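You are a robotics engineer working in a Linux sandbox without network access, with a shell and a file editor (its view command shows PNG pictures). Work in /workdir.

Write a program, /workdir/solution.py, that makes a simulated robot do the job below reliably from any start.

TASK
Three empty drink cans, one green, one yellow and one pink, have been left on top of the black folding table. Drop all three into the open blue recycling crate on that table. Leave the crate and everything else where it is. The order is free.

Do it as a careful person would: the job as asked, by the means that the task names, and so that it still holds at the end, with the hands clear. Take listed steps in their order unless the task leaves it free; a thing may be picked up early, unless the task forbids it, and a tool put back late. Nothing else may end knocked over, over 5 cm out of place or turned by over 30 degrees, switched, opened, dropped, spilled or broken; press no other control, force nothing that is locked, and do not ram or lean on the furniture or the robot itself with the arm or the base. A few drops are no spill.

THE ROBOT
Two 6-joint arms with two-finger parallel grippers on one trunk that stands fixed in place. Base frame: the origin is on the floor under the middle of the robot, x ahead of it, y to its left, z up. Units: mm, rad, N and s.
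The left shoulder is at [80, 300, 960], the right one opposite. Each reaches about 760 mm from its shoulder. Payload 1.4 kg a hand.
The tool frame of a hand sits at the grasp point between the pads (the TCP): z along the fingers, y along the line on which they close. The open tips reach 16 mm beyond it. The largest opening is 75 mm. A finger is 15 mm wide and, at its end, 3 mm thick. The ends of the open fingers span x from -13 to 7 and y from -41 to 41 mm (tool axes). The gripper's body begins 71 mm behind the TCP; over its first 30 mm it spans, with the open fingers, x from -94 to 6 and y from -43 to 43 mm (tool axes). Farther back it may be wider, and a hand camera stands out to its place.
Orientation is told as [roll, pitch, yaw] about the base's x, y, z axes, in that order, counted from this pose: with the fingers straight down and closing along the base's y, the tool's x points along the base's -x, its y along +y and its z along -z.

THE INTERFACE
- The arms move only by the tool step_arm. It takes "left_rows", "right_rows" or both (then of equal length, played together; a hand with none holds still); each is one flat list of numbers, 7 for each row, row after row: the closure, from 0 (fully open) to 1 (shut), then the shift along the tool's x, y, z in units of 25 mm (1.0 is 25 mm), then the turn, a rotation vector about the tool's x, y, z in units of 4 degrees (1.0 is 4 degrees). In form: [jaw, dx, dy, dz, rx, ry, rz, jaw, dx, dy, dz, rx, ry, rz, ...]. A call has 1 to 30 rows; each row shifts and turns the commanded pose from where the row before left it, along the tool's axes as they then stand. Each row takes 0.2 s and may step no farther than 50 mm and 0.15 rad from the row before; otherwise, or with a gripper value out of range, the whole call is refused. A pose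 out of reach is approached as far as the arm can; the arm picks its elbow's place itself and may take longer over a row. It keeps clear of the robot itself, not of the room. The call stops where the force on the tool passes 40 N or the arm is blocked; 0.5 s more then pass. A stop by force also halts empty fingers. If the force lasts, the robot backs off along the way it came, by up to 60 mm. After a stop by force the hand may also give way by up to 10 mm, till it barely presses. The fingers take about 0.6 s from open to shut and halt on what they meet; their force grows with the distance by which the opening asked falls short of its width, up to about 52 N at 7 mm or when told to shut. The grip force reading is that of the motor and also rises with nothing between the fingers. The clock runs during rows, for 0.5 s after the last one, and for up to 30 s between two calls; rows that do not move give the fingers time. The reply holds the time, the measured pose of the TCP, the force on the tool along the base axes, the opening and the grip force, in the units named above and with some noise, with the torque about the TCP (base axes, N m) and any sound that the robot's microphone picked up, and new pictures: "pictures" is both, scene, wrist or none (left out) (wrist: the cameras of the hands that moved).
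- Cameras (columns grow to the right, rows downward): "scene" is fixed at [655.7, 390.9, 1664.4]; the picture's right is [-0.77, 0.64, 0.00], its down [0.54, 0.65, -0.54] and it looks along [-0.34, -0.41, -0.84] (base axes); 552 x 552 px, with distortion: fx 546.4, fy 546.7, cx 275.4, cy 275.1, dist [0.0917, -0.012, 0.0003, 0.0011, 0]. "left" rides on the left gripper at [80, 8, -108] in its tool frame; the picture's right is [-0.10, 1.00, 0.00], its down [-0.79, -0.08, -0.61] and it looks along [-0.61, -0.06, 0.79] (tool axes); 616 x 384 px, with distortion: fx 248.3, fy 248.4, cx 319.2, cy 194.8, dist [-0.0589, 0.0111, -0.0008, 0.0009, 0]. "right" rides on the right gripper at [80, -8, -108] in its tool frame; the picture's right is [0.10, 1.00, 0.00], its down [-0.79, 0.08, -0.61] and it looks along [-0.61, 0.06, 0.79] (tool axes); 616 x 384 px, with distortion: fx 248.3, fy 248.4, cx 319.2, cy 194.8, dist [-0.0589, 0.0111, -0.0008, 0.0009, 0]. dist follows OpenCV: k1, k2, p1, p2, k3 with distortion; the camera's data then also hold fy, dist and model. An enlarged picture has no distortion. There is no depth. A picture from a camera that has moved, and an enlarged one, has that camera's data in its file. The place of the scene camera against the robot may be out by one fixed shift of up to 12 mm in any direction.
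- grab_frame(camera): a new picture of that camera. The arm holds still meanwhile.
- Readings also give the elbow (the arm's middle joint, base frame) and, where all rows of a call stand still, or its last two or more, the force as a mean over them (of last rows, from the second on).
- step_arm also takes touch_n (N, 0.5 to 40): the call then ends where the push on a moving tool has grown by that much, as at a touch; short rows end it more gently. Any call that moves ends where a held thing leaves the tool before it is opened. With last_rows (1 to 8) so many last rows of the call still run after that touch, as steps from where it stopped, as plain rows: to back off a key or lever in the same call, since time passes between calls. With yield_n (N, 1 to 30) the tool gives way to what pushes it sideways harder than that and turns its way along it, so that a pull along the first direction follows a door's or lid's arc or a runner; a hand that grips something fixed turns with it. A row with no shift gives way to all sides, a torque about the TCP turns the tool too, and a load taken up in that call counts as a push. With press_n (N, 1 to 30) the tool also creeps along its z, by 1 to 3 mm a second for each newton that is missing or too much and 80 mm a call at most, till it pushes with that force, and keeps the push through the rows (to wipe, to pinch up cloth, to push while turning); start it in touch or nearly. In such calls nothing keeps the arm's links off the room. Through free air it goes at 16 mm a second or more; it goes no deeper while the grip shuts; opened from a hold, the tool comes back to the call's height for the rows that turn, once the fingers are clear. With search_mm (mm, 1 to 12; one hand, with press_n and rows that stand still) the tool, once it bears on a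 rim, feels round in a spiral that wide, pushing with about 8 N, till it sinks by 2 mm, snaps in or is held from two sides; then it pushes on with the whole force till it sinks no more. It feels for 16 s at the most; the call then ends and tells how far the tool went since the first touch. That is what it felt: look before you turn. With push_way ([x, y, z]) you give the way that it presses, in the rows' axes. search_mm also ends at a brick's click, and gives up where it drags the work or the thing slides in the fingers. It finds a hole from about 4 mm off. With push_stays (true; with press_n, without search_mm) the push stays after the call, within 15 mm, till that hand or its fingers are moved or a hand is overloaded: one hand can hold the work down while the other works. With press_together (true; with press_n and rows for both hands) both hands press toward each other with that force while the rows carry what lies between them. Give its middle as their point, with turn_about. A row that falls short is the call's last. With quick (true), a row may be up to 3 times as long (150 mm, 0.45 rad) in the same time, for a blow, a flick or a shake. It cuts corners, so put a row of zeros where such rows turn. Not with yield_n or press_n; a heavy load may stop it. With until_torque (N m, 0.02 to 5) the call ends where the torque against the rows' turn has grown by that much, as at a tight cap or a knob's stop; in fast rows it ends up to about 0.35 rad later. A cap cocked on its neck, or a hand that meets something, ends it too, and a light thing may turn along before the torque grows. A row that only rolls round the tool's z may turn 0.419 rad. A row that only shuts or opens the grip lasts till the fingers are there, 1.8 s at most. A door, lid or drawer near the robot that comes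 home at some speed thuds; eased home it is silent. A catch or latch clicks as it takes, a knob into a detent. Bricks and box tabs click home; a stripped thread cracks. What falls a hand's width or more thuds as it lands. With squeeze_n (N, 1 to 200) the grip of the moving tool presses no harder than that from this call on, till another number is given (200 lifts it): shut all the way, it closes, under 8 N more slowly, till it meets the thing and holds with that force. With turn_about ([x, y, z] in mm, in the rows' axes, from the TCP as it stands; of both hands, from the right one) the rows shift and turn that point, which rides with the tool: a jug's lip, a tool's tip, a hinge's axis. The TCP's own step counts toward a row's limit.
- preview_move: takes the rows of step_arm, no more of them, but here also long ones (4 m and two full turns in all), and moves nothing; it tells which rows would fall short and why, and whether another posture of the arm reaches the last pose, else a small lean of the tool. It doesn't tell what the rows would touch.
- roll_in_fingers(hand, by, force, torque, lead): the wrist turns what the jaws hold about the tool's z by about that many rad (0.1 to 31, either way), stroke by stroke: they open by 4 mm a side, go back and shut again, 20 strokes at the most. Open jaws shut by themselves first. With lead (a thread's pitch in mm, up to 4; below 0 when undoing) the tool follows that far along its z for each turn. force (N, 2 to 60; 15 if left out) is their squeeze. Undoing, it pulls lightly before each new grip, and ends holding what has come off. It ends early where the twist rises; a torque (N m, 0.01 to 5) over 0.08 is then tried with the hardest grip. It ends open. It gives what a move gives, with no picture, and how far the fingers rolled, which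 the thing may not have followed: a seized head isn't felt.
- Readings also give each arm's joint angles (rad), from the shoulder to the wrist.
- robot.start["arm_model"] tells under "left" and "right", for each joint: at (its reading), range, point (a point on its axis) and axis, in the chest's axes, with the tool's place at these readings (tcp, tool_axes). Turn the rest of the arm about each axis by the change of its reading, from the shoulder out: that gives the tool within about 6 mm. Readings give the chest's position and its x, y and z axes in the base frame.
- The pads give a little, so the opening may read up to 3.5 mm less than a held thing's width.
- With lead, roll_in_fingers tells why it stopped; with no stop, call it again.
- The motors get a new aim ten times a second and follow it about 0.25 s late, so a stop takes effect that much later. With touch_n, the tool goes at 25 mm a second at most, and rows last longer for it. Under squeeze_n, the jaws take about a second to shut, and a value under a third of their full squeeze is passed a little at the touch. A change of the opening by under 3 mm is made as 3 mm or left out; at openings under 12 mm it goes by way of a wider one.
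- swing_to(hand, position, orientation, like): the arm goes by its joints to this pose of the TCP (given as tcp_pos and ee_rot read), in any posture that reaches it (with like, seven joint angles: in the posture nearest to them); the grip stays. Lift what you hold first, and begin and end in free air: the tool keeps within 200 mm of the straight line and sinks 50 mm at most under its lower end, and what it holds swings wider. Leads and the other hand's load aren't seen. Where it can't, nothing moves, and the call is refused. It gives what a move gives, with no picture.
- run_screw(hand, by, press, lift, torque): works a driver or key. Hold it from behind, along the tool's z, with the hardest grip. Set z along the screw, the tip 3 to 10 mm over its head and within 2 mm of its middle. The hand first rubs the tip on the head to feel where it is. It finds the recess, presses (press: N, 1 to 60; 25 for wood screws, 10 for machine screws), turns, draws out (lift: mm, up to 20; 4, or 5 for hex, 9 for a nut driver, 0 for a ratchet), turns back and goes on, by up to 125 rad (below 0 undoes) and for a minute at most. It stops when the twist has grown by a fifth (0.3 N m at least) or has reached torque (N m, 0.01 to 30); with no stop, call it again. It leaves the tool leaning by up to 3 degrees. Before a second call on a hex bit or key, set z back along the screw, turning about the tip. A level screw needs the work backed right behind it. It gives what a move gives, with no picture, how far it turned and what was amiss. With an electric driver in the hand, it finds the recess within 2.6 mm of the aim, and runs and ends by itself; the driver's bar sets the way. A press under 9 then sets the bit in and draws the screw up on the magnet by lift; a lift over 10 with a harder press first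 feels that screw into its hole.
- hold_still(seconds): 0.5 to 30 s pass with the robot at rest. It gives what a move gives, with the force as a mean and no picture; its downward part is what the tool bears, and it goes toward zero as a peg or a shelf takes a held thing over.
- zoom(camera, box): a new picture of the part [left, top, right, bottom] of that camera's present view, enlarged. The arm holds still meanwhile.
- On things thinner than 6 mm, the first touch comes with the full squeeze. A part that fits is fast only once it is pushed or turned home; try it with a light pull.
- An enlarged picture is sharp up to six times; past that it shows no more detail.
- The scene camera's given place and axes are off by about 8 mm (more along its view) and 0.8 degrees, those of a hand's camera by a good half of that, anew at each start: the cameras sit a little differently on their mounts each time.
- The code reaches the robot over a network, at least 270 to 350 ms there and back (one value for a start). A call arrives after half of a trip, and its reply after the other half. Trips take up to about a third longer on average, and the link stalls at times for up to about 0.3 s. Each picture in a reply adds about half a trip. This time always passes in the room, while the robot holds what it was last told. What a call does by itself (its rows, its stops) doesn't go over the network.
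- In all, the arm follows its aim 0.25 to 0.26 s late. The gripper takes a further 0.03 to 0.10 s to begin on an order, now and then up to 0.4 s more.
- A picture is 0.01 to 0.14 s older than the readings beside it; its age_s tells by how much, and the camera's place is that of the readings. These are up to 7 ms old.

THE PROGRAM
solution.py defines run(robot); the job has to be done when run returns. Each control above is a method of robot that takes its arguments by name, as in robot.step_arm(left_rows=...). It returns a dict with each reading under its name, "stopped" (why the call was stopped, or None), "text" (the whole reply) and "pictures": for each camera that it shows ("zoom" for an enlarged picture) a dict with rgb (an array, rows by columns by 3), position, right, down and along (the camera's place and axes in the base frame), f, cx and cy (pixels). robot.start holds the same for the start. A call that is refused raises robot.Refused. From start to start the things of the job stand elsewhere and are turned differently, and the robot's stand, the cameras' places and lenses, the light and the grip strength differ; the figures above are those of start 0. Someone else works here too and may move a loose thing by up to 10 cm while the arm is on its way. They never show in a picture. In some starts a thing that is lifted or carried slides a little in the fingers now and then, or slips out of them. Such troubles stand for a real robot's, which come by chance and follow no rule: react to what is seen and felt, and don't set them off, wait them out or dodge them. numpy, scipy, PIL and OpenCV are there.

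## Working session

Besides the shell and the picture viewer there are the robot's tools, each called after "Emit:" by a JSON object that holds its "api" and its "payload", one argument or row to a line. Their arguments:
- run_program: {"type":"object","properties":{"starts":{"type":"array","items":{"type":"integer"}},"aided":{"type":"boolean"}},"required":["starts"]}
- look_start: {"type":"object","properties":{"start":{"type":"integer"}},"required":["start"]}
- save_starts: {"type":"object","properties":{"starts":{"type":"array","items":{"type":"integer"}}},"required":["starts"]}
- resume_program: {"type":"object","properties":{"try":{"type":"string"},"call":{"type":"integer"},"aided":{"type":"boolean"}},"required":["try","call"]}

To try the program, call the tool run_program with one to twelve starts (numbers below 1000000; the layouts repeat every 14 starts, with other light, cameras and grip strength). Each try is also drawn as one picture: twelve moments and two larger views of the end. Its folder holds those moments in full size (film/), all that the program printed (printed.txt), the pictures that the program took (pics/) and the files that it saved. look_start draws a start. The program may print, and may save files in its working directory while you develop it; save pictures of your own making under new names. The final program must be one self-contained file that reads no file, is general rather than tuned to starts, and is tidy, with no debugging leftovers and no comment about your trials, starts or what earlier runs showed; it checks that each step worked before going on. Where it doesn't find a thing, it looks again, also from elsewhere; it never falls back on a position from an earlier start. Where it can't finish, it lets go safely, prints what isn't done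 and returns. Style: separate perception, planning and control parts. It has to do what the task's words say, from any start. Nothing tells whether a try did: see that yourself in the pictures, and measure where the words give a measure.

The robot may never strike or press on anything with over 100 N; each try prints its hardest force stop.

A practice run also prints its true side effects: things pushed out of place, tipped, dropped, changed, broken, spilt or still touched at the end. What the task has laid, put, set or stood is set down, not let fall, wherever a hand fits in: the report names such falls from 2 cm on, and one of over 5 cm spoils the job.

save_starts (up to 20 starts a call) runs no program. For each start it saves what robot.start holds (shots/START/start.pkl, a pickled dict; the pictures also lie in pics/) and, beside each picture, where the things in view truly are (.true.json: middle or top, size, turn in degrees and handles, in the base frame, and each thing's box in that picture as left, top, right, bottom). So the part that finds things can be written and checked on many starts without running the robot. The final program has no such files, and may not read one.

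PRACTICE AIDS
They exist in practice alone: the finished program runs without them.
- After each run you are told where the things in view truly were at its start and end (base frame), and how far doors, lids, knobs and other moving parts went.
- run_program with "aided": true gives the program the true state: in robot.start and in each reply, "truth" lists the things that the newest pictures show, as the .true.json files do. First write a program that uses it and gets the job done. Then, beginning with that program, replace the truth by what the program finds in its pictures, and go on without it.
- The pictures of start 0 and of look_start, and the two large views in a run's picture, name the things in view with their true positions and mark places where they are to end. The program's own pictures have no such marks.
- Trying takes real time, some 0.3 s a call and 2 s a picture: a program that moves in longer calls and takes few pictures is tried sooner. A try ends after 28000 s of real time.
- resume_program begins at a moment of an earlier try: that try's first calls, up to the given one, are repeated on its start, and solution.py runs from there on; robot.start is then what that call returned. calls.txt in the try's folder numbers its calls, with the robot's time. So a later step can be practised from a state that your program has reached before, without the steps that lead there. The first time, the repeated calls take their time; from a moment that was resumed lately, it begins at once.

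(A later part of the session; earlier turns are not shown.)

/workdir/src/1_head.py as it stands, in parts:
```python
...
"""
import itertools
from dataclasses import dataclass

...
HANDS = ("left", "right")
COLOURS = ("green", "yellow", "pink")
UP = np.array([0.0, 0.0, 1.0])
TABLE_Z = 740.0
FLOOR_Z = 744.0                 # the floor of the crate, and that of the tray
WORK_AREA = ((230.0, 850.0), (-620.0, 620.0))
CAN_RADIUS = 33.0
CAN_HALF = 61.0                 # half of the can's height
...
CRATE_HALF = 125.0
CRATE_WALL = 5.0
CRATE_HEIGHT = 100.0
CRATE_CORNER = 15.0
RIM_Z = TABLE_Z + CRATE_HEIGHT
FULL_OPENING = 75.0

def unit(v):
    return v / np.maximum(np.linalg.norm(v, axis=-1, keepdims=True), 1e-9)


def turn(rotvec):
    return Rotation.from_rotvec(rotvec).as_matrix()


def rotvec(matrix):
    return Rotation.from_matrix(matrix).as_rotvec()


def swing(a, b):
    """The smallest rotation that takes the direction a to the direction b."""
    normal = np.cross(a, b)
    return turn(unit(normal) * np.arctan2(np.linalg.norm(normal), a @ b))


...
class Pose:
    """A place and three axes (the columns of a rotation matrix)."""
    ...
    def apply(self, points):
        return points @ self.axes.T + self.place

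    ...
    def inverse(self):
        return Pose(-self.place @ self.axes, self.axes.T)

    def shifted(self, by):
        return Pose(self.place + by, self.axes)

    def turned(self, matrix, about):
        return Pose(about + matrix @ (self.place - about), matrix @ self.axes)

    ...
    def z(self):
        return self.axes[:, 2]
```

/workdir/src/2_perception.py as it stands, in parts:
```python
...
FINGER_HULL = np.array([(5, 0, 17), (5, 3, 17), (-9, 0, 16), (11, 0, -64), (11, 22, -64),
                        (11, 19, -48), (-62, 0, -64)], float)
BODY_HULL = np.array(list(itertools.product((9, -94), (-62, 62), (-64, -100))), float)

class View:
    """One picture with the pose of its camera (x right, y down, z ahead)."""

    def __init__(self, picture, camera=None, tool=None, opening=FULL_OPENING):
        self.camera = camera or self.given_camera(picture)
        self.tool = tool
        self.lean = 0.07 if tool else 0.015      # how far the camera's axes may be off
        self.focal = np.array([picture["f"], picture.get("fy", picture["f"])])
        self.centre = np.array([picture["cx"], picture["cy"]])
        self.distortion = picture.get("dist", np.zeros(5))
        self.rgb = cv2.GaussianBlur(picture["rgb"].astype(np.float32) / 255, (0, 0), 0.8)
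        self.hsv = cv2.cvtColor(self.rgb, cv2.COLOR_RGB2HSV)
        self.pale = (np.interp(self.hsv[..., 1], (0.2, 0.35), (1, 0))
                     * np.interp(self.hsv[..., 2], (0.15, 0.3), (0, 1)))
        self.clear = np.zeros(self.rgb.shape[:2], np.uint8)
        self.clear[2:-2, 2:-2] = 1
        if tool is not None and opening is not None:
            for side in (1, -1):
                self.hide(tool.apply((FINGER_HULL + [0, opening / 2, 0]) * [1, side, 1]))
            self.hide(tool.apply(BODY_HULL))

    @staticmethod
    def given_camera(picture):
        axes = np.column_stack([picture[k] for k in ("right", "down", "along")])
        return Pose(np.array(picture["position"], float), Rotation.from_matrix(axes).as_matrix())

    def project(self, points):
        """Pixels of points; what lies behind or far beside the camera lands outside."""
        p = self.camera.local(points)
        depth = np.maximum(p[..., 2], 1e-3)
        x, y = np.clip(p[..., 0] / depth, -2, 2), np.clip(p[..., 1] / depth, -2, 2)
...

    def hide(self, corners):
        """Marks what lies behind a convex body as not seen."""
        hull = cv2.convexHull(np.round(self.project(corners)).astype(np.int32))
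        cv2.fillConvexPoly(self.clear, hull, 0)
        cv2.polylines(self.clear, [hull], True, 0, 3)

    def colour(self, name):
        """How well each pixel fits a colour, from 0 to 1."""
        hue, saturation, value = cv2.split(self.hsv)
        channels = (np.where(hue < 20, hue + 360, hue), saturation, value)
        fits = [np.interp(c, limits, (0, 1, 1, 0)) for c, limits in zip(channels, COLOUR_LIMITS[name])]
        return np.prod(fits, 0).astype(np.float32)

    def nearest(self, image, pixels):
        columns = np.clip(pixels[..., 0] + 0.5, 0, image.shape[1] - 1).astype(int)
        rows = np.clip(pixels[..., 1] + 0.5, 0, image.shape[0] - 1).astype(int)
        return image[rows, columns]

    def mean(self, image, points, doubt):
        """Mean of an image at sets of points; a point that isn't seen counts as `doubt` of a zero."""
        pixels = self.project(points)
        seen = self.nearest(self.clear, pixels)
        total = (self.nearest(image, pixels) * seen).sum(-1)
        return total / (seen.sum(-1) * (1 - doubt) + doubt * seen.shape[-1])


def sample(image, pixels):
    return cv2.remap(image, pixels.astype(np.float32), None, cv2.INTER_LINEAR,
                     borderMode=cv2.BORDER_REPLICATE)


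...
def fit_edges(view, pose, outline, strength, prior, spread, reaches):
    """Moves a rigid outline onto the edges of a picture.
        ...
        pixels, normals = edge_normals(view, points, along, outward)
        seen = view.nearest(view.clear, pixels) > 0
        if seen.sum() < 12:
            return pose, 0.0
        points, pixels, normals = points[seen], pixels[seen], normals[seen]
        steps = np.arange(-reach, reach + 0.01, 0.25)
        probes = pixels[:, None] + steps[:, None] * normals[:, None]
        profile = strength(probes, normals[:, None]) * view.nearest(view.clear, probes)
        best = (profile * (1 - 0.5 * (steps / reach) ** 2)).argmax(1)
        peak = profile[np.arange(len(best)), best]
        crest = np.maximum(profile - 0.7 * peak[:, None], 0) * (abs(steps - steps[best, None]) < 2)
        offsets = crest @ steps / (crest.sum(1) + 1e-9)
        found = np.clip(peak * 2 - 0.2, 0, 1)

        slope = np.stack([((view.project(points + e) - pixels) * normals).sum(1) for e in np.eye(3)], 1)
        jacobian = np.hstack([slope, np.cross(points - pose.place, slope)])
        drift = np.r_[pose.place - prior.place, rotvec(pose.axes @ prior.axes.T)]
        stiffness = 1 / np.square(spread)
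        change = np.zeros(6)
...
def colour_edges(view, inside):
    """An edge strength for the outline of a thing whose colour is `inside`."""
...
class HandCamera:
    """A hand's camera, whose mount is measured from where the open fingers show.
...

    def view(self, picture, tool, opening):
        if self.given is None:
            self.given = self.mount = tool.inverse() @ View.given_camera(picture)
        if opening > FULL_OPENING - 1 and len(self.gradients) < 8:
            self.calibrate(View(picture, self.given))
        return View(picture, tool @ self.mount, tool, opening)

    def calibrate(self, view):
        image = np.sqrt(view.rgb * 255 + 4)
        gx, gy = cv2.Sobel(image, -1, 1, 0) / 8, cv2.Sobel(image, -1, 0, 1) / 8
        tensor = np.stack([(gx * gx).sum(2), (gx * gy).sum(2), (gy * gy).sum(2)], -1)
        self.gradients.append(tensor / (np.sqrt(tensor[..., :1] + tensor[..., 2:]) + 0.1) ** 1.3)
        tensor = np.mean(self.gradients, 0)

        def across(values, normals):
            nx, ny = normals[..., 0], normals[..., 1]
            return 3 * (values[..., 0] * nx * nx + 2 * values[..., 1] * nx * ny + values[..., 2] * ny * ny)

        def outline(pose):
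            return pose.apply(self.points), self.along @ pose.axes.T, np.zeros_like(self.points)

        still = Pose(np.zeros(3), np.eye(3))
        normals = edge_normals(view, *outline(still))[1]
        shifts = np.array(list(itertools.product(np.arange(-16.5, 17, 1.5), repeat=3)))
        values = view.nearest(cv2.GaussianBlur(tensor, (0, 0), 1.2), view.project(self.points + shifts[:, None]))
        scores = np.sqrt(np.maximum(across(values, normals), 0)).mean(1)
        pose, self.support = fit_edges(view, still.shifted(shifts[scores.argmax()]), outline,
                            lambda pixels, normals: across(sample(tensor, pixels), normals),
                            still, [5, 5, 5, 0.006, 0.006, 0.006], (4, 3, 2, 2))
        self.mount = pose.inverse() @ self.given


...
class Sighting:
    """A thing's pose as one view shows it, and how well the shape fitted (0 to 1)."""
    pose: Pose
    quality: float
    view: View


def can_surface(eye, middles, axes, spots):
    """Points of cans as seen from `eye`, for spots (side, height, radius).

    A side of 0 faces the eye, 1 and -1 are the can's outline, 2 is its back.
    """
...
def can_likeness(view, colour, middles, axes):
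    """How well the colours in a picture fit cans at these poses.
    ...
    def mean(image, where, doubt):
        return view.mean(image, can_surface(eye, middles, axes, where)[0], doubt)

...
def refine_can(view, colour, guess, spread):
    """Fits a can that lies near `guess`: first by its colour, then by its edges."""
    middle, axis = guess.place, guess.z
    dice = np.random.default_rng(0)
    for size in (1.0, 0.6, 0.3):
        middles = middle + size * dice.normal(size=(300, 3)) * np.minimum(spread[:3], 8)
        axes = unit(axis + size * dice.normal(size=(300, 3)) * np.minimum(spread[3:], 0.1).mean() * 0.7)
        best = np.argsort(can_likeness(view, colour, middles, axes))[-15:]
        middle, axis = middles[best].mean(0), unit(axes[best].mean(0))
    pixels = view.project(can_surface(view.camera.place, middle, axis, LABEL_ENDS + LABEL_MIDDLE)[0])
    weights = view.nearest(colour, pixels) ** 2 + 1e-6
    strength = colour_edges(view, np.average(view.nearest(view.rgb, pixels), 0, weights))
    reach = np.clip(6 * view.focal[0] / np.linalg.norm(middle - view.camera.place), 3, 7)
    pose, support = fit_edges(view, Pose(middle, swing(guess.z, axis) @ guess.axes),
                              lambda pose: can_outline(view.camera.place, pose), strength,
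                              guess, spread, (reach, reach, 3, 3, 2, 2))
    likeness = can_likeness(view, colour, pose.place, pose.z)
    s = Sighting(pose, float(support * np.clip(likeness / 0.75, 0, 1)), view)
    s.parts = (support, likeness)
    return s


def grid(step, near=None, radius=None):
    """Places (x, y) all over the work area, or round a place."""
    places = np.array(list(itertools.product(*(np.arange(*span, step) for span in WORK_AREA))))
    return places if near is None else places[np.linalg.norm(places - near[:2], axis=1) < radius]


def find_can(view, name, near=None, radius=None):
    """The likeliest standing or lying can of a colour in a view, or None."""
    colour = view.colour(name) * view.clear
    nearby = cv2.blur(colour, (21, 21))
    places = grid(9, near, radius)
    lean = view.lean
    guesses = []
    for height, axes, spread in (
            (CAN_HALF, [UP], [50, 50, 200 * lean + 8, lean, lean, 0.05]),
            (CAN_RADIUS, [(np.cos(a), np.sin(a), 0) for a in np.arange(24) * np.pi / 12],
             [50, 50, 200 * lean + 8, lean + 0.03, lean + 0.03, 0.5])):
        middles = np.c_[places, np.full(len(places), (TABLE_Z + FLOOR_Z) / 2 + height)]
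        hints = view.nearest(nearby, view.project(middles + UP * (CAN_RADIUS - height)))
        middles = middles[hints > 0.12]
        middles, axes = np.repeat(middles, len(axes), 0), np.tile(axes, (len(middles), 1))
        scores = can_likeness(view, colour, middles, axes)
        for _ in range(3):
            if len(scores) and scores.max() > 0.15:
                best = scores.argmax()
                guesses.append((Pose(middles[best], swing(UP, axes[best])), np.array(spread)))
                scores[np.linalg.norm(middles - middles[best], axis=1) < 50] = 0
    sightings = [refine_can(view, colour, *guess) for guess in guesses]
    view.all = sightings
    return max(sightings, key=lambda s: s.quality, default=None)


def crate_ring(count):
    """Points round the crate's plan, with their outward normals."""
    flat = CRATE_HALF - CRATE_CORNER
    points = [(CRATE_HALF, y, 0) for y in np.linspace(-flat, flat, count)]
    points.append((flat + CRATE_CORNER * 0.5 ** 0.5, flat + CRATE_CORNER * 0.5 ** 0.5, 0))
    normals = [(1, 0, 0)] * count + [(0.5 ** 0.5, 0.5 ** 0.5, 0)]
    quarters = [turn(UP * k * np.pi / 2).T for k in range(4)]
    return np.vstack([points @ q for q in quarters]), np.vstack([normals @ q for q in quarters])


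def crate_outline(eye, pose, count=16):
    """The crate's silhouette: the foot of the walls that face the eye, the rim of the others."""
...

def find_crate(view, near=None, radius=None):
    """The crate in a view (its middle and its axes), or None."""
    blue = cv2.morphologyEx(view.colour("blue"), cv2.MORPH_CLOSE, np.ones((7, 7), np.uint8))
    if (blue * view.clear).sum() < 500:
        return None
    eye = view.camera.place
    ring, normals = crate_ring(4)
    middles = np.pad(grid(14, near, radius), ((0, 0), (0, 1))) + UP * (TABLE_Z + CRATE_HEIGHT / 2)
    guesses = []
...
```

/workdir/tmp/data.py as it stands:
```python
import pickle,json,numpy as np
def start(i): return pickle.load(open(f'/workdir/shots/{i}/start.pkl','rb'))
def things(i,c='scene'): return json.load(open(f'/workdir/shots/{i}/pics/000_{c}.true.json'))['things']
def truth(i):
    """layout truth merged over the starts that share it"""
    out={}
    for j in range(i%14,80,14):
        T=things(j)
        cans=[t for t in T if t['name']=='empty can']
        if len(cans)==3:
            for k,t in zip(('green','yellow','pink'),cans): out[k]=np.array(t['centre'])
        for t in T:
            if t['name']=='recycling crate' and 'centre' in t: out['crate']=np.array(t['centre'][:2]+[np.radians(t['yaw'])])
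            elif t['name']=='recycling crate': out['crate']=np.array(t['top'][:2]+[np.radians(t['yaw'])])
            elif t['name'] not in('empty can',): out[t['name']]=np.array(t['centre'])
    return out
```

View /workdir/tmp/a.png

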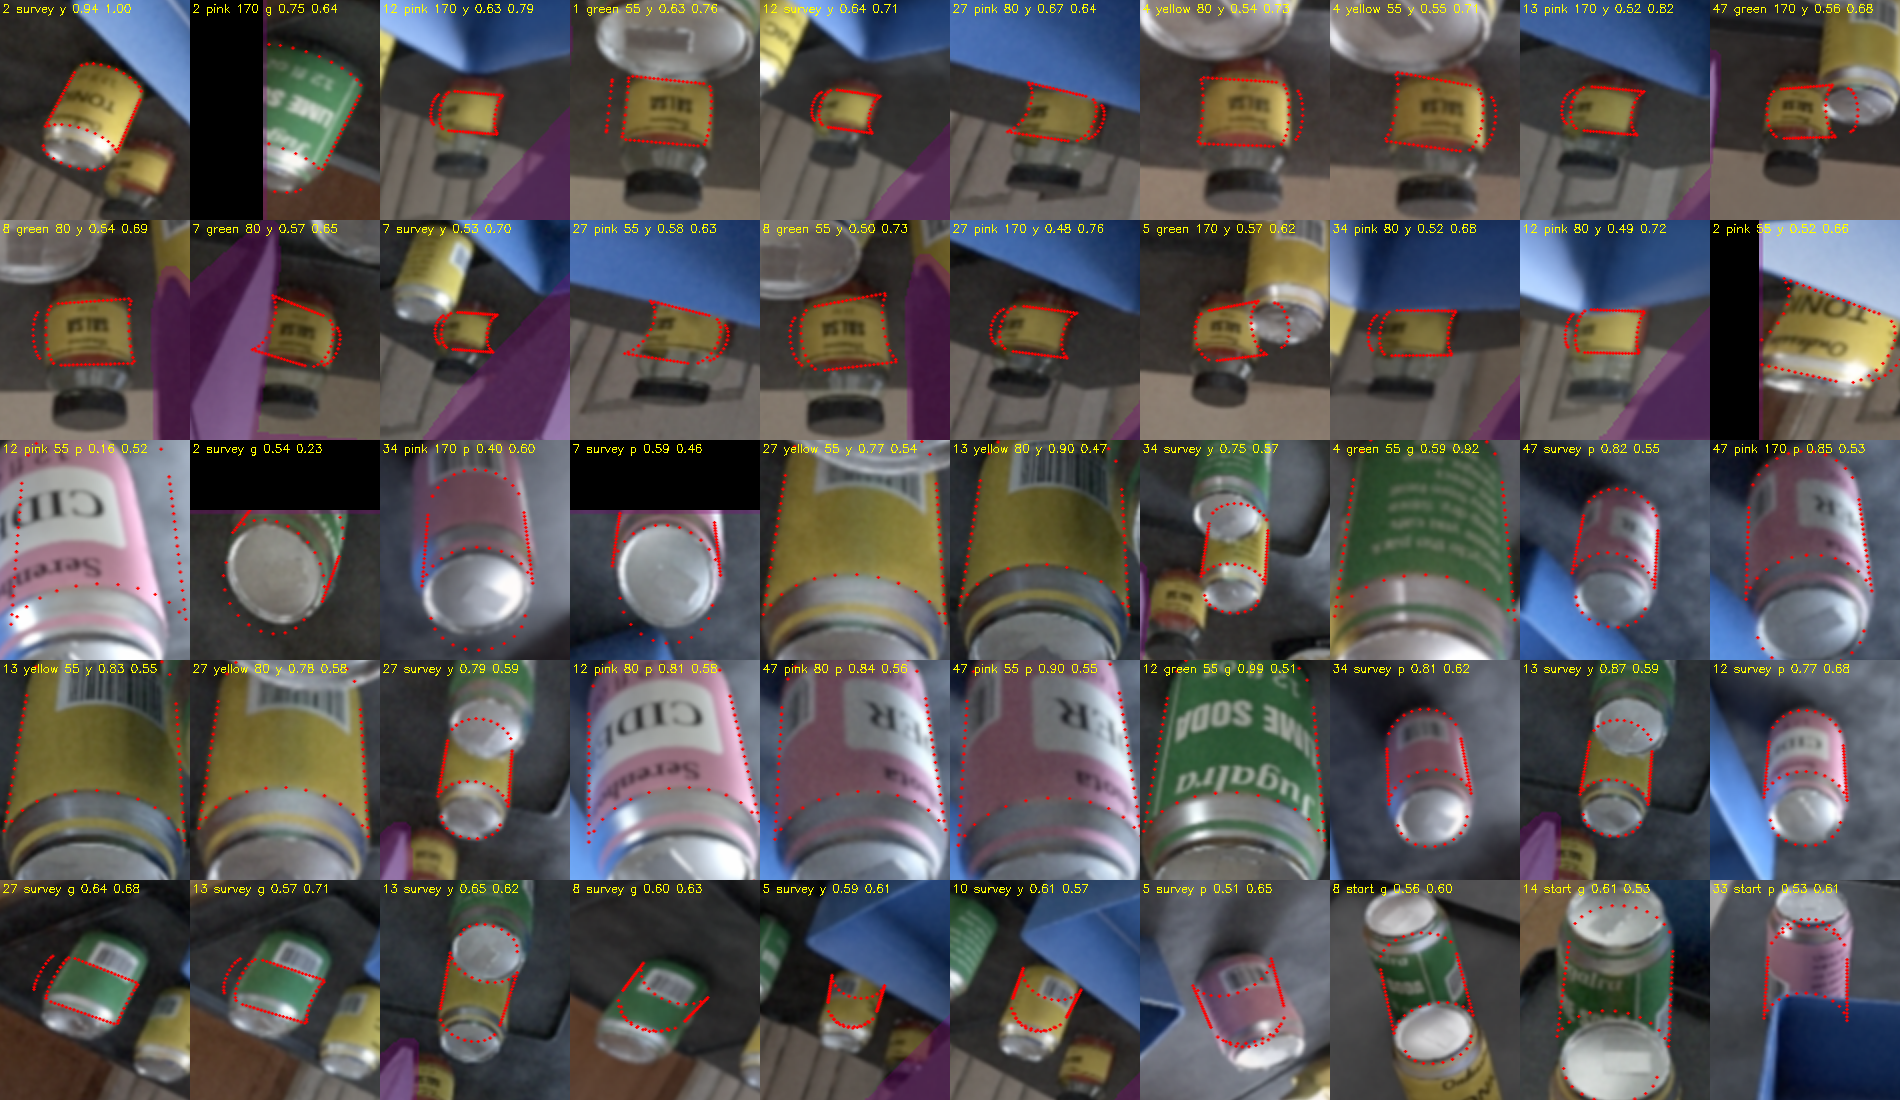

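View /workdir/start0/pics/000_scene.png

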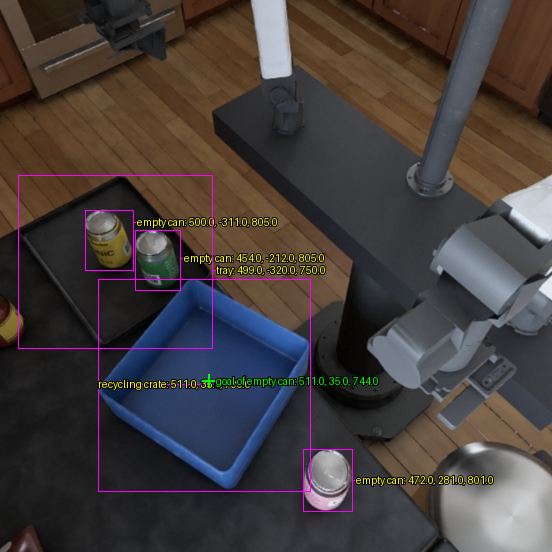

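```bash
cd /workdir/tmp && python -c "
from data import *
np.set_printoptions(precision=2,suppress=True,linewidth=200)
for i in range(14):
    T=truth(i); print(i,{k:v.round(1).tolist() for k,v in T.items()})
for t in things(0): print(t)
"; ls ../runs ../runs/006_start1; cat ../runs/006_start1/calls.txt | head -20
```

```text
0 {'green': [454.0, -212.0, 805.0], 'yellow': [500.0, -311.0, 805.0], 'pink': [472.0, 281.0, 801.0], 'crate': [511.0, 35.0, -1.2], 'tray': [499.0, -320.0, 750.0], 'bunch of bananas': [570.0, 480.0, 773.0]}
1 {'green': [382.0, -311.0, 805.0], 'yellow': [409.0, -199.0, 805.0], 'pink': [362.0, 249.0, 801.0], 'crate': [483.0, 44.0, 2.9], 'tray': [385.0, -320.0, 750.0], 'jar': [625.0, -300.0, 800.0], 'bunch of bananas': [470.0, 480.0, 773.0]}
2 {'green': [359.0, -332.0, 805.0], 'yellow': [527.0, -255.0, 805.0], 'pink': [377.0, 206.0, 801.0], 'crate': [510.0, 6.0, 3.0], 'tray': [441.0, -370.0, 750.0], 'bunch of bananas': [520.0, 430.0, 773.0], 'jar': [681.0, -350.0, 800.0]}
3 {'green': [399.0, -209.0, 805.0], 'yellow': [564.0, -190.0, 805.0], 'pink': [460.0, 281.0, 801.0], 'crate': [480.0, 71.0, 1.5], 'tray': [480.0, -270.0, 750.0], 'bunch of bananas': [520.0, 480.0, 773.0]}
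4 {'green': [413.0, -225.0, 805.0], 'yellow': [481.0, -332.0, 805.0], 'pink': [337.0, 209.0, 801.0], 'crate': [523.0, 77.0, -3.1], 'tray': [481.0, -320.0, 750.0], 'bunch of bananas': [470.0, 480.0, 773.0]}
5 {'green': [490.0, -320.0, 805.0], 'yellow': [631.0, -293.0, 805.0], 'pink': [437.0, 156.0, 801.0], 'crate': [571.0, -41.0, -1.4], 'bunch of bananas': [520.0, 430.0, 773.0]}
6 {'green': [501.0, -269.0, 805.0], 'yellow': [609.0, -247.0, 805.0], 'pink': [449.0, 262.0, 801.0], 'crate': [478.0, 21.0, 2.9], 'tray': [523.0, -320.0, 750.0], 'bunch of bananas': [470.0, 480.0, 773.0]}
7 {'green': [428.0, -271.0, 805.0], 'yellow': [573.0, -187.0, 805.0], 'pink': [315.0, 235.0, 801.0], 'crate': [507.0, 64.0, -0.0], 'bunch of bananas': [470.0, 480.0, 773.0], 'tray': [512.0, -320.0, 750.0]}
8 {'green': [462.0, -371.0, 805.0], 'yellow': [558.0, -276.0, 805.0], 'pink': [367.0, 107.0, 801.0], 'crate': [571.0, -26.0, 1.7], 'bunch of bananas': [470.0, 430.0, 773.0], 'tray': [473.0, -370.0, 750.0]}
9 {'green': [392.0, -226.0, 805.0], 'yellow': [515.0, -267.0, 805.0], 'pink': [413.0, 266.0, 801.0], 'crate': [444.0, 22.0, 2.7], 'bunch of bananas': [470.0, 480.0, 773.0], 'tray': [430.0, -357.0, 750.0], 'jar': [670.0, -337.0, 800.0]}
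10 {'green': [458.0, -229.0, 805.0], 'yellow': [586.0, -226.0, 805.0], 'pink': [520.0, 224.0, 801.0], 'crate': [560.0, 27.0, -3.1], 'bunch of bananas': [570.0, 430.0, 773.0], 'tray': [530.0, -335.0, 750.0]}
11 {'green': [435.0, -291.0, 805.0], 'yellow': [547.0, -303.0, 805.0], 'pink': [523.0, 197.0, 801.0], 'crate': [509.0, -51.0, 1.5], 'bunch of bananas': [520.0, 430.0, 773.0], 'tray': [480.0, -421.0, 750.0]}
12 {'green': [439.0, -383.0, 805.0], 'yellow': [473.0, -260.0, 805.0], 'pink': [448.0, 185.0, 801.0], 'crate': [416.0, -6.0, 3.0], 'tray': [430.0, -367.0, 750.0], 'bunch of bananas': [470.0, 480.0, 773.0], 'jar': [670.0, -347.0, 800.0]}
13 {'green': [452.0, -275.0, 805.0], 'yellow': [558.0, -273.0, 805.0], 'pink': [535.0, 252.0, 801.0], 'crate': [533.0, 19.0, -2.9], 'bunch of bananas': [570.0, 430.0, 773.0], 'tray': [530.0, -331.0, 750.0]}
{'name': 'empty can', 'centre': [454.0, -212.0, 805.0], 'size': [66.0, 66.0, 122.0], 'yaw': -13.0, 'tilt': 0, 'foot_top_z': [744.0, 866.0], 'box': [135, 230, 180, 290]}
{'name': 'recycling crate', 'top': [511.0, 35.0, 744.0], 'size': [230.0, 230.0], 'yaw': -71.0}
{'name': 'empty can', 'centre': [500.0, -311.0, 805.0], 'size': [66.0, 66.0, 122.0], 'yaw': 115.0, 'tilt': 0, 'foot_top_z': [744.0, 866.0], 'box': [85, 210, 133, 270]}
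{'name': 'empty can', 'centre': [472.0, 281.0, 801.0], 'size': [66.0, 66.0, 122.0], 'yaw': -153.0, 'tilt': 0, 'foot_top_z': [740.0, 862.0], 'box': [303, 449, 352, 511]}
{'name': 'tray', 'centre': [499.0, -320.0, 750.0], 'size': [340.0, 250.0, 20.0], 'yaw': -90.0, 'tilt': 0, 'foot_top_z': [740.0, 760.0], 'box': [18, 175, 212, 348]}
{'name': 'bunch of bananas', 'centre': [570.0, 480.0, 773.0], 'size': [180.0, 123.0, 66.0], 'yaw': -90.0, 'tilt': 0, 'foot_top_z': [740.0, 806.0]}
{'name': 'recycling crate', 'centre': [511.0, 35.0, 790.0], 'size': [250.0, 250.0, 100.0], 'yaw': -71.0, 'tilt': 0, 'foot_top_z': [740.0, 840.0], 'box': [98, 279, 310, 491]}
../runs:
002_start0
006_start1
006_start10
006_start12
006_start13
006_start2
006_start27
006_start34
006_start4
006_start47
006_start5
006_start7
006_start8

../runs/006_start1:
calls.txt
film
film.png
log.pkl
pics
printed.txt
solution.py
1 1.9 s step_arm
2 4.0 s step_arm
3 6.0 s step_arm
4 7.8 s step_arm
5 9.2 s step_arm
6 10.9 s step_arm
7 12.7 s step_arm
8 14.6 s step_arm
9 17.5 s step_arm
10 19.1 s step_arm
11 21.0 s step_arm
12 22.5 s step_arm
13 24.1 s step_arm
14 25.8 s step_arm
15 27.7 s step_arm
16 29.1 s step_arm
17 30.7 s step_arm
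18 32.9 s step_arm
19 34.7 s step_arm
20 37.9 s step_arm
```

```bash
cd /workdir/tmp && df -h /workdir | tail -1; du -sh ../runs/006_start1/*; ls ../runs/006_start1/pics | head -8; cat ../runs/006_start1/pics/001_left.json; python -c "
from data import *
m=start(0)['arm_model']['left']
print(m['range'])
print([round(start(i)['chest position'][2],1) for i in range(20)])
print([ (start(i)['left_tcp_pos'],start(i)['right_tcp_pos']) for i in range(14)])
print(start(0).keys())
"; cat t2.py
```

```text
/dev/vda        252G  2.3G   79G   3% /
4.0K	../runs/006_start1/calls.txt
2.4M	../runs/006_start1/film
1.1M	../runs/006_start1/film.png
16M	../runs/006_start1/log.pkl
7.0M	../runs/006_start1/pics
0	../runs/006_start1/printed.txt
4.0K	../runs/006_start1/solution.py
000_left.json
000_left.png
000_right.json
000_right.png
000_scene.json
000_scene.png
001_left.json
001_left.png
{"position": [201.6, 300.2, 1173.3], "right": [0.2841, 0.9582, 0.0351], "down": [0.5236, -0.1857, 0.8315], "along": [0.8032, -0.2178, -0.5544], "f": 248.3, "cx": 319.2, "cy": 194.8, "fy": 248.4, "dist": [-0.0589, 0.0111, -0.0008, 0.0009, 0], "model": "radial", "age_s": 0.019}[[-2.58309, 3.01942], [-1.53589, 2.05949], [0.0, 0.0], [0.03491, 3.05433], [-1.53589, 1.53589], [0.03491, 3.10669], [-2.05949, 2.05949]]
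[959.9, 959.9, 960.1, 959.9, 960.0, 959.9, 959.8, 960.1, 959.9, 960.0, 960.1, 959.9, 960.0, 960.0, 960.1, 959.9, 960.2, 960.2, 960.0, 960.0]
[([305.8, 300.0, 1030.8], [244.6, -484.7, 1029.8]), ([256.0, 97.0, 1030.5], [279.3, -183.5, 1031.1]), ([305.5, 298.2, 1031.0], [304.0, -249.2, 1031.0]), ([250.4, 112.9, 1031.0], [256.9, -466.6, 1028.5]), ([255.5, 91.6, 1030.5], [234.5, -491.7, 1030.4]), ([305.4, 298.1, 1031.1], [221.6, -508.7, 1029.7]), ([256.1, 91.3, 1030.5], [242.8, -484.7, 1028.8]), ([306.1, 302.4, 1030.7], [286.8, -169.0, 1031.6]), ([306.4, 302.7, 1031.1], [208.2, -509.8, 1031.9]), ([305.9, 299.7, 1029.7], [241.0, -481.7, 1028.4]), ([305.8, 300.0, 1029.9], [243.4, -478.9, 1028.8]), ([307.0, 300.1, 1030.6], [220.7, -501.8, 1032.9]), ([306.4, 297.9, 1029.6], [324.4, -235.5, 1030.3]), ([305.9, 300.1, 1031.4], [239.9, -488.9, 1029.9])]
dict_keys(['stopped', 'text', 't', 'left_tcp_pos', 'left_ee_rot', 'left_wrist_force', 'left_torque', 'left_opening', 'left_gripper_force', 'left_joint angles', 'left_elbow', 'right_tcp_pos', 'right_ee_rot', 'right_wrist_force', 'right_torque', 'right_opening', 'right_gripper_force', 'right_joint angles', 'right_elbow', 'chest position', 'chest axes', 'pictures', 'arm_model'])
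from ev import *
# shape of the can, with the vertical taken from the crate
rows=[];ims=[];cr=[]
for d in sorted(glob.glob('../runs/006_*')):
    E={}
    for tag,c,v,T,r in views(d):
        if c=='scene': continue
        if tag in('survey','crate far'):
            s=find_crate(v);tp=turn(UP*T['crate'][2])
            tp=min((turn(UP*k*np.pi/2)@tp for k in range(4)),key=lambda p:np.linalg.norm(rotvec(p@s.pose.axes.T)))
            e=v.tool.axes.T@tp@s.pose.axes.T@v.tool.axes
            if tag=='survey': E[c]=e
            print(d[-8:],tag,c,f'{s.quality:.2f}',np.degrees(rotvec(e)),(v.tool.axes@e@v.tool.axes.T)@(s.pose.place-v.tool.place)+v.tool.place-np.r_[T['crate'][:2],790])
            if tag=='crate far' and len(cr)<4 and s.quality>.7: cr.append(draw(v,[(crate_outline(v.camera.place,s.pose)[0],(0,255,255))],2)[:440,150:1100])
        k=tag.split()[0]
        if k in COLOURS and tag.endswith('80'):
            W=v.tool.axes@E[c]@v.tool.axes.T
            v.camera=v.camera.turned(W,v.tool.place)
            s=find_can(v,k,T[k],40)
            if s and s.quality>.5 and s.pose.z[2]>.9: rows.append((v,k,s.pose))
pickle.dump([(dict(v.__dict__,cam=None,all=None,tool=None,camera=(v.camera.place,v.camera.axes)),k,p.place) for v,k,p in rows],open('canviews.pkl','wb'))
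sheet(cr,'a.png',2)
```

```bash
cd /workdir && cp -r src src_old && python - <<'EOF'
import re
p='src/2_perception.py'
s=open(p).read()

a=s.index('class View:'); b=s.index('    @staticmethod\n    def given_camera')
s=s[:a]+'''class View:
    """One picture with the pose of its camera (x right, y down, z ahead)."""

    def __init__(self, picture, camera=None, lean=0.015):
        self.camera = camera or self.given_camera(picture)
        self.lean = lean                         # how far the camera's axes may be off
        self.focal = np.array([picture["f"], picture.get("fy", picture["f"])])
        self.centre = np.array([picture["cx"], picture["cy"]])
        self.distortion = picture.get("dist", np.zeros(5))
        self.rgb = cv2.GaussianBlur(picture["rgb"].astype(np.float32) / 255, (0, 0), 0.8)
        self.hsv = cv2.cvtColor(self.rgb, cv2.COLOR_RGB2HSV)
        self.pale = (np.interp(self.hsv[..., 1], (0.2, 0.35), (1, 0))
                     * np.interp(self.hsv[..., 2], (0.15, 0.3), (0, 1)))
        self.clear = np.zeros(self.rgb.shape[:2], np.uint8)
        self.clear[2:-2, 2:-2] = 1

'''+s[b:]

a=s.index('    def hide(self'); b=s.index('    def colour(self')
s=s[:a]+'''    def without(self, bodies):
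        """This view with what lies behind some convex bodies (sets of corners) marked as not seen."""
        view = copy.copy(self)
        view.clear = self.clear.copy()
        for corners in bodies:
            hull = cv2.convexHull(np.round(self.project(corners)).astype(np.int32))
            cv2.fillConvexPoly(view.clear, hull, 0)
            cv2.polylines(view.clear, [hull], True, 0, 3)
        return view

'''+s[b:]

a=s.index('    def view(self, picture, tool, opening):'); b=s.index('    def calibrate(self')
s=s[:a]+'''    def note(self, picture, tool, opening):
        """Learns from a picture that was taken with the tool read at this pose."""
        if self.given is None:
            self.given = self.mount = tool.inverse() @ View.given_camera(picture)
        if opening > FULL_OPENING - 1 and len(self.gradients) < 8:
            self.calibrate(View(picture, self.given))

    def view(self, picture, tool, opening, lean):
        fingers = [(FINGER_HULL + [0, opening / 2, 0]) * [1, side, 1] for side in (1, -1)]
        return View(picture, tool @ self.mount, lean).without(map(tool.apply, fingers + [BODY_HULL]))

'''+s[b:]
s=s.replace('''        pose, self.support = fit_edges(view, still.shifted(shifts[scores.argmax()]), outline,''','''        pose, _ = fit_edges(view, still.shifted(shifts[scores.argmax()]), outline,''')

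a=s.index('def find_crate(view')
s=s[:a]+'''def crate_mask(view):
    return cv2.morphologyEx(view.colour("blue"), cv2.MORPH_CLOSE, np.ones((7, 7), np.uint8))


def refine_crate(view, guess, spread):
    """Fits the crate that lies near `guess`: first to its colour, then to its edges."""
    blue = crate_mask(view)
    if (blue * view.clear).sum() < 500:
        return Sighting(guess, 0.0, view)
    soft = cv2.GaussianBlur(blue, (0, 0), 1.2)
    sharp_edges = colour_edges(view, np.average(view.rgb, (0, 1), blue))

    def outline(pose):
        return crate_outline(view.camera.place, pose)

    def mask_edges(pixels, normals):
        return np.maximum(sample(soft, pixels - normals) - sample(soft, pixels + normals), 0) * 1.5

    def fine_edges(pixels, normals):
        return mask_edges(pixels, normals) + sharp_edges(pixels, normals)

    pose, _ = fit_edges(view, guess, outline, mask_edges, guess, spread, (24, 18, 14, 10, 6, 4))
    return Sighting(*fit_edges(view, pose, outline, fine_edges, guess, spread, (3, 3, 3)), view)


def find_crate(view, near=None, radius=None):
    """The likeliest crate (its middle and its axes) in a view."""
    blue = crate_mask(view)
    ring, normals = crate_ring(4)
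    middles = np.pad(grid(14, near, radius), ((0, 0), (0, 1))) + UP * CRATE_Z
    guesses = []
    for yaw in np.arange(9) * np.pi / 18:
        axes = turn(UP * yaw)
        points, outward = middles[:, None] + ring @ axes.T, normals @ axes.T
        lift = np.where(((view.camera.place - points) * outward).sum(-1) > 0, -1, 1)[..., None] * UP
        points += lift * CRATE_HEIGHT / 2
        margin = 10 * (outward + lift)
        scores = view.mean(blue, points - margin, 0.2) - view.mean(blue, points + margin, 0.1)
        guesses.append((-scores.max(), yaw, middles[scores.argmax()]))
    spread = [80, 80, 200 * view.lean + 8, view.lean, view.lean, 0.5]
    return best(refine_crate(view, Pose(middle, turn(UP * yaw)), spread) for _, yaw, middle in sorted(guesses)[:3])


def near_walls(eye, crate):
    """The corners of the crate's walls that stand between an eye and its inside."""
    wall = np.array(list(itertools.product((CRATE_HALF - CRATE_WALL, CRATE_HALF), (-CRATE_HALF, CRATE_HALF),
                                           (-CRATE_HEIGHT / 2, CRATE_HEIGHT / 2))))
    sides = [Pose(crate.place, crate.axes @ quarter) for quarter in QUARTER_TURNS]
    return [side.apply(wall) for side in sides if side.local(eye)[0] > CRATE_HALF]


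def turned_like(crate, other):
    """The same square crate, with its axes named as those of another pose."""
    return Pose(crate.place, max((crate.axes @ quarter for quarter in QUARTER_TURNS),
                                 key=lambda axes: axes[:, 0] @ other.axes[:, 0]))


def on_table(sighting):
    """The crate of a sighting, slid along the line of sight until it stands level on the table."""
    pose = sighting.pose
    sight = pose.place - sighting.view.camera.place
    return Pose(pose.place + sight * (CRATE_Z - pose.place[2]) / sight[2], swing(pose.z, UP) @ pose.axes)
'''
s=s.replace('''    quarters = [turn(UP * k * np.pi / 2).T for k in range(4)]
    return np.vstack([points @ q for q in quarters]), np.vstack([normals @ q for q in quarters])''','''    return [np.vstack([rows @ quarter.T for quarter in QUARTER_TURNS]) for rows in (points, normals)]''')
s=s.replace('''def crate_ring(count):''','''QUARTER_TURNS = [turn(UP * k * np.pi / 2) for k in range(4)]


def crate_ring(count):''')
s=s.replace('''    view: View

''','''    view: View


def best(sightings):
    return max(filter(None, sightings), key=lambda sighting: sighting.quality, default=None)

''',1)
s=s.replace("        best = (profile * (1 - 0.5 * (steps / reach) ** 2)).argmax(1)\n        peak = profile[np.arange(len(best)), best]\n        crest = np.maximum(profile - 0.7 * peak[:, None], 0) * (abs(steps - steps[best, None]) < 2)",
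"        top = (profile * (1 - 0.5 * (steps / reach) ** 2)).argmax(1)\n        peak = profile[np.arange(len(top)), top]\n        crest = np.maximum(profile - 0.7 * peak[:, None], 0) * (abs(steps - steps[top, None]) < 2)")
s=s.replace("""        best = np.argsort(can_likeness(view, colour, middles, axes))[-15:]
        middle, axis = middles[best].mean(0), unit(axes[best].mean(0))""","""        top = np.argsort(can_likeness(view, colour, middles, axes))[-15:]
        middle, axis = middles[top].mean(0), unit(axes[top].mean(0))""")
a=s.index("    likeness = can_likeness(view, colour, pose.place, pose.z)"); b=s.index("def grid(")
s=s[:a]+'''    likeness = can_likeness(view, colour, pose.place, pose.z)
    return Sighting(pose, support * np.clip(likeness / 0.75, 0, 1), view)


'''+s[b:]
a=s.index("def find_can("); b=s.index("QUARTER_TURNS = ")
s=s[:a]+'''def resting_spread(view, standing):
    """How far a can on the table may be from a first guess: three shifts and three turns."""
    tilt = view.lean + (0 if standing else 0.04)
    return np.array([50, 50, 200 * view.lean + 8, tilt, tilt, 0.05 if standing else 0.5])


def can_sightings(view, name, near=None, radius=None):
    """The likeliest standing and lying cans of a colour in a view."""
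    colour = view.colour(name) * view.clear
    nearby = cv2.blur(colour, (21, 21))
    places = grid(9, near, radius)
    level = [(np.cos(a), np.sin(a), 0) for a in np.arange(24) * np.pi / 12]
    for standing, height, axes in ((True, CAN_HALF, [UP]), (False, CAN_RADIUS, level)):
        middles = np.c_[places, np.full(len(places), REST_Z + height)]
        hints = view.nearest(nearby, view.project(middles + UP * (CAN_RADIUS - height)))
        middles = middles[hints > 0.12]
        middles, axes = np.repeat(middles, len(axes), 0), np.tile(axes, (len(middles), 1))
        scores = can_likeness(view, colour, middles, axes)
        for _ in range(3):
            if len(scores) and scores.max() > 0.15:
                top = scores.argmax()
                scores[np.linalg.norm(middles - middles[top], axis=1) < 50] = 0
                guess = Pose(middles[top], swing(UP, axes[top]))
                yield refine_can(view, colour, guess, resting_spread(view, standing))


def track_can(view, name, last):
    """A can at or near its last pose."""
    there = refine_can(view, view.colour(name) * view.clear, last, resting_spread(view, stands(last)))
    return there if there.quality > 0.7 else best([there, *can_sightings(view, name, last.place, 140)])


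def held_can(view, name, last):
    """The can between the fingers, which may have slid or swung since it was at its last pose."""
    colour = view.colour(name) * view.clear
    guesses = (last.turned(turn(view.camera.axes[:, 0] * angle), last.place) for angle in (0, -0.25, 0.25))
    return best(refine_can(view, colour, guess, np.array([12, 12, 12, 0.15, 0.15, 0.15])) for guess in guesses)


'''+s[b:]
open(p,'w').write(s)

p='src/1_head.py'
s=open(p).read()
s=s.replace("import itertools\nfrom dataclasses import dataclass","import copy\nimport itertools\nfrom dataclasses import dataclass")
s=s.replace("WORK_AREA =","REST_Z = (TABLE_Z + FLOOR_Z) / 2\nWORK_AREA =")
s=s.replace("RIM_Z = TABLE_Z + CRATE_HEIGHT\n","CRATE_Z = TABLE_Z + CRATE_HEIGHT / 2\n")
s=s.replace('''        return self.axes[:, 2]
''','''        return self.axes[:, 2]


def stands(can):
    return abs(can.z[2]) > 0.9
''')
open(p,'w').write(s)
EOF
cat > src/3_planning.py <<'EOF'


# -------------------------------------------------------------------- planning

DOWN_AXES = np.diag([-1.0, 1.0, -1.0])
GRIP_HEIGHT = 25.0              # the TCP above a standing can's middle
GRIP_SHORT = 6.0                # the TCP short of a lying can's axis
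STANDOFFS = (150.0, 70.0, 30.0, 0.0)
CARRY_Z = FLOOR_Z + 2 * CAN_HALF + 22     # a carried can clears the rim and standing cans
AMPLE_GAP = 22.0
TRUNK_X, TRUNK_Z = 140.0, 920.0           # the front and the top of the robot's own beam

CAN_POINTS = np.array([(CAN_RADIUS * np.cos(a), CAN_RADIUS * np.sin(a), z)
                       for a in np.arange(12) * np.pi / 6 for z in np.linspace(-CAN_HALF, CAN_HALF, 5)])
# The open gripper as balls (x, y, z, radius): its fingers, its body and its camera.
HAND_BALLS = np.array(
    [(x, side * y, z, 2) for side in (1, -1)
     for xs, y, z in (((-11, 5), 39, 14), ((-18, 5), 40, 0), ((-28, -10, 6), 41, -16),
                      ((-40, -16, 7), 46, -32), ((-50, -20, 8), 51, -47)) for x in xs]
    + [(x, y, -76, 12) for x in (-82, -55, -28, -2) for y in (-50, -17, 17, 50)]
    + [(80, 0, -108, 26)], float)
# Poses (x, y, z, heading, lean) from which the left hand looks round; the first is its home.
LOOKOUTS = ((275, 270, 1100, -0.2, 0.33), (350, 150, 1060, -0.6, 0.2), (300, 330, 1080, 0.4, 0.3),
            (440, 300, 1060, -1.0, 0.35), (460, 250, 1060, -0.1, 0.45), (240, 230, 1030, -0.5, 0.0))


def hand_axes(heading, lean):
    """Tool axes with the fingers leaning from straight down toward a heading."""
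    return Rotation.from_euler("yz", [-lean, heading]).as_matrix() @ DOWN_AXES


def backed(hand, by):
    return hand.shifted(-by * hand.z)


def lowest(can):
    """The point straight under a can's middle at the height of its lowest edge."""
    return can.place - UP * (CAN_HALF * abs(can.z[2]) + CAN_RADIUS * np.hypot(*can.z[:2]))


class Linkage:
    """Where a hand can go, and how its true pose differs from its readings."""

    def __init__(self, hand):
        self.side = 1 if hand == "left" else -1
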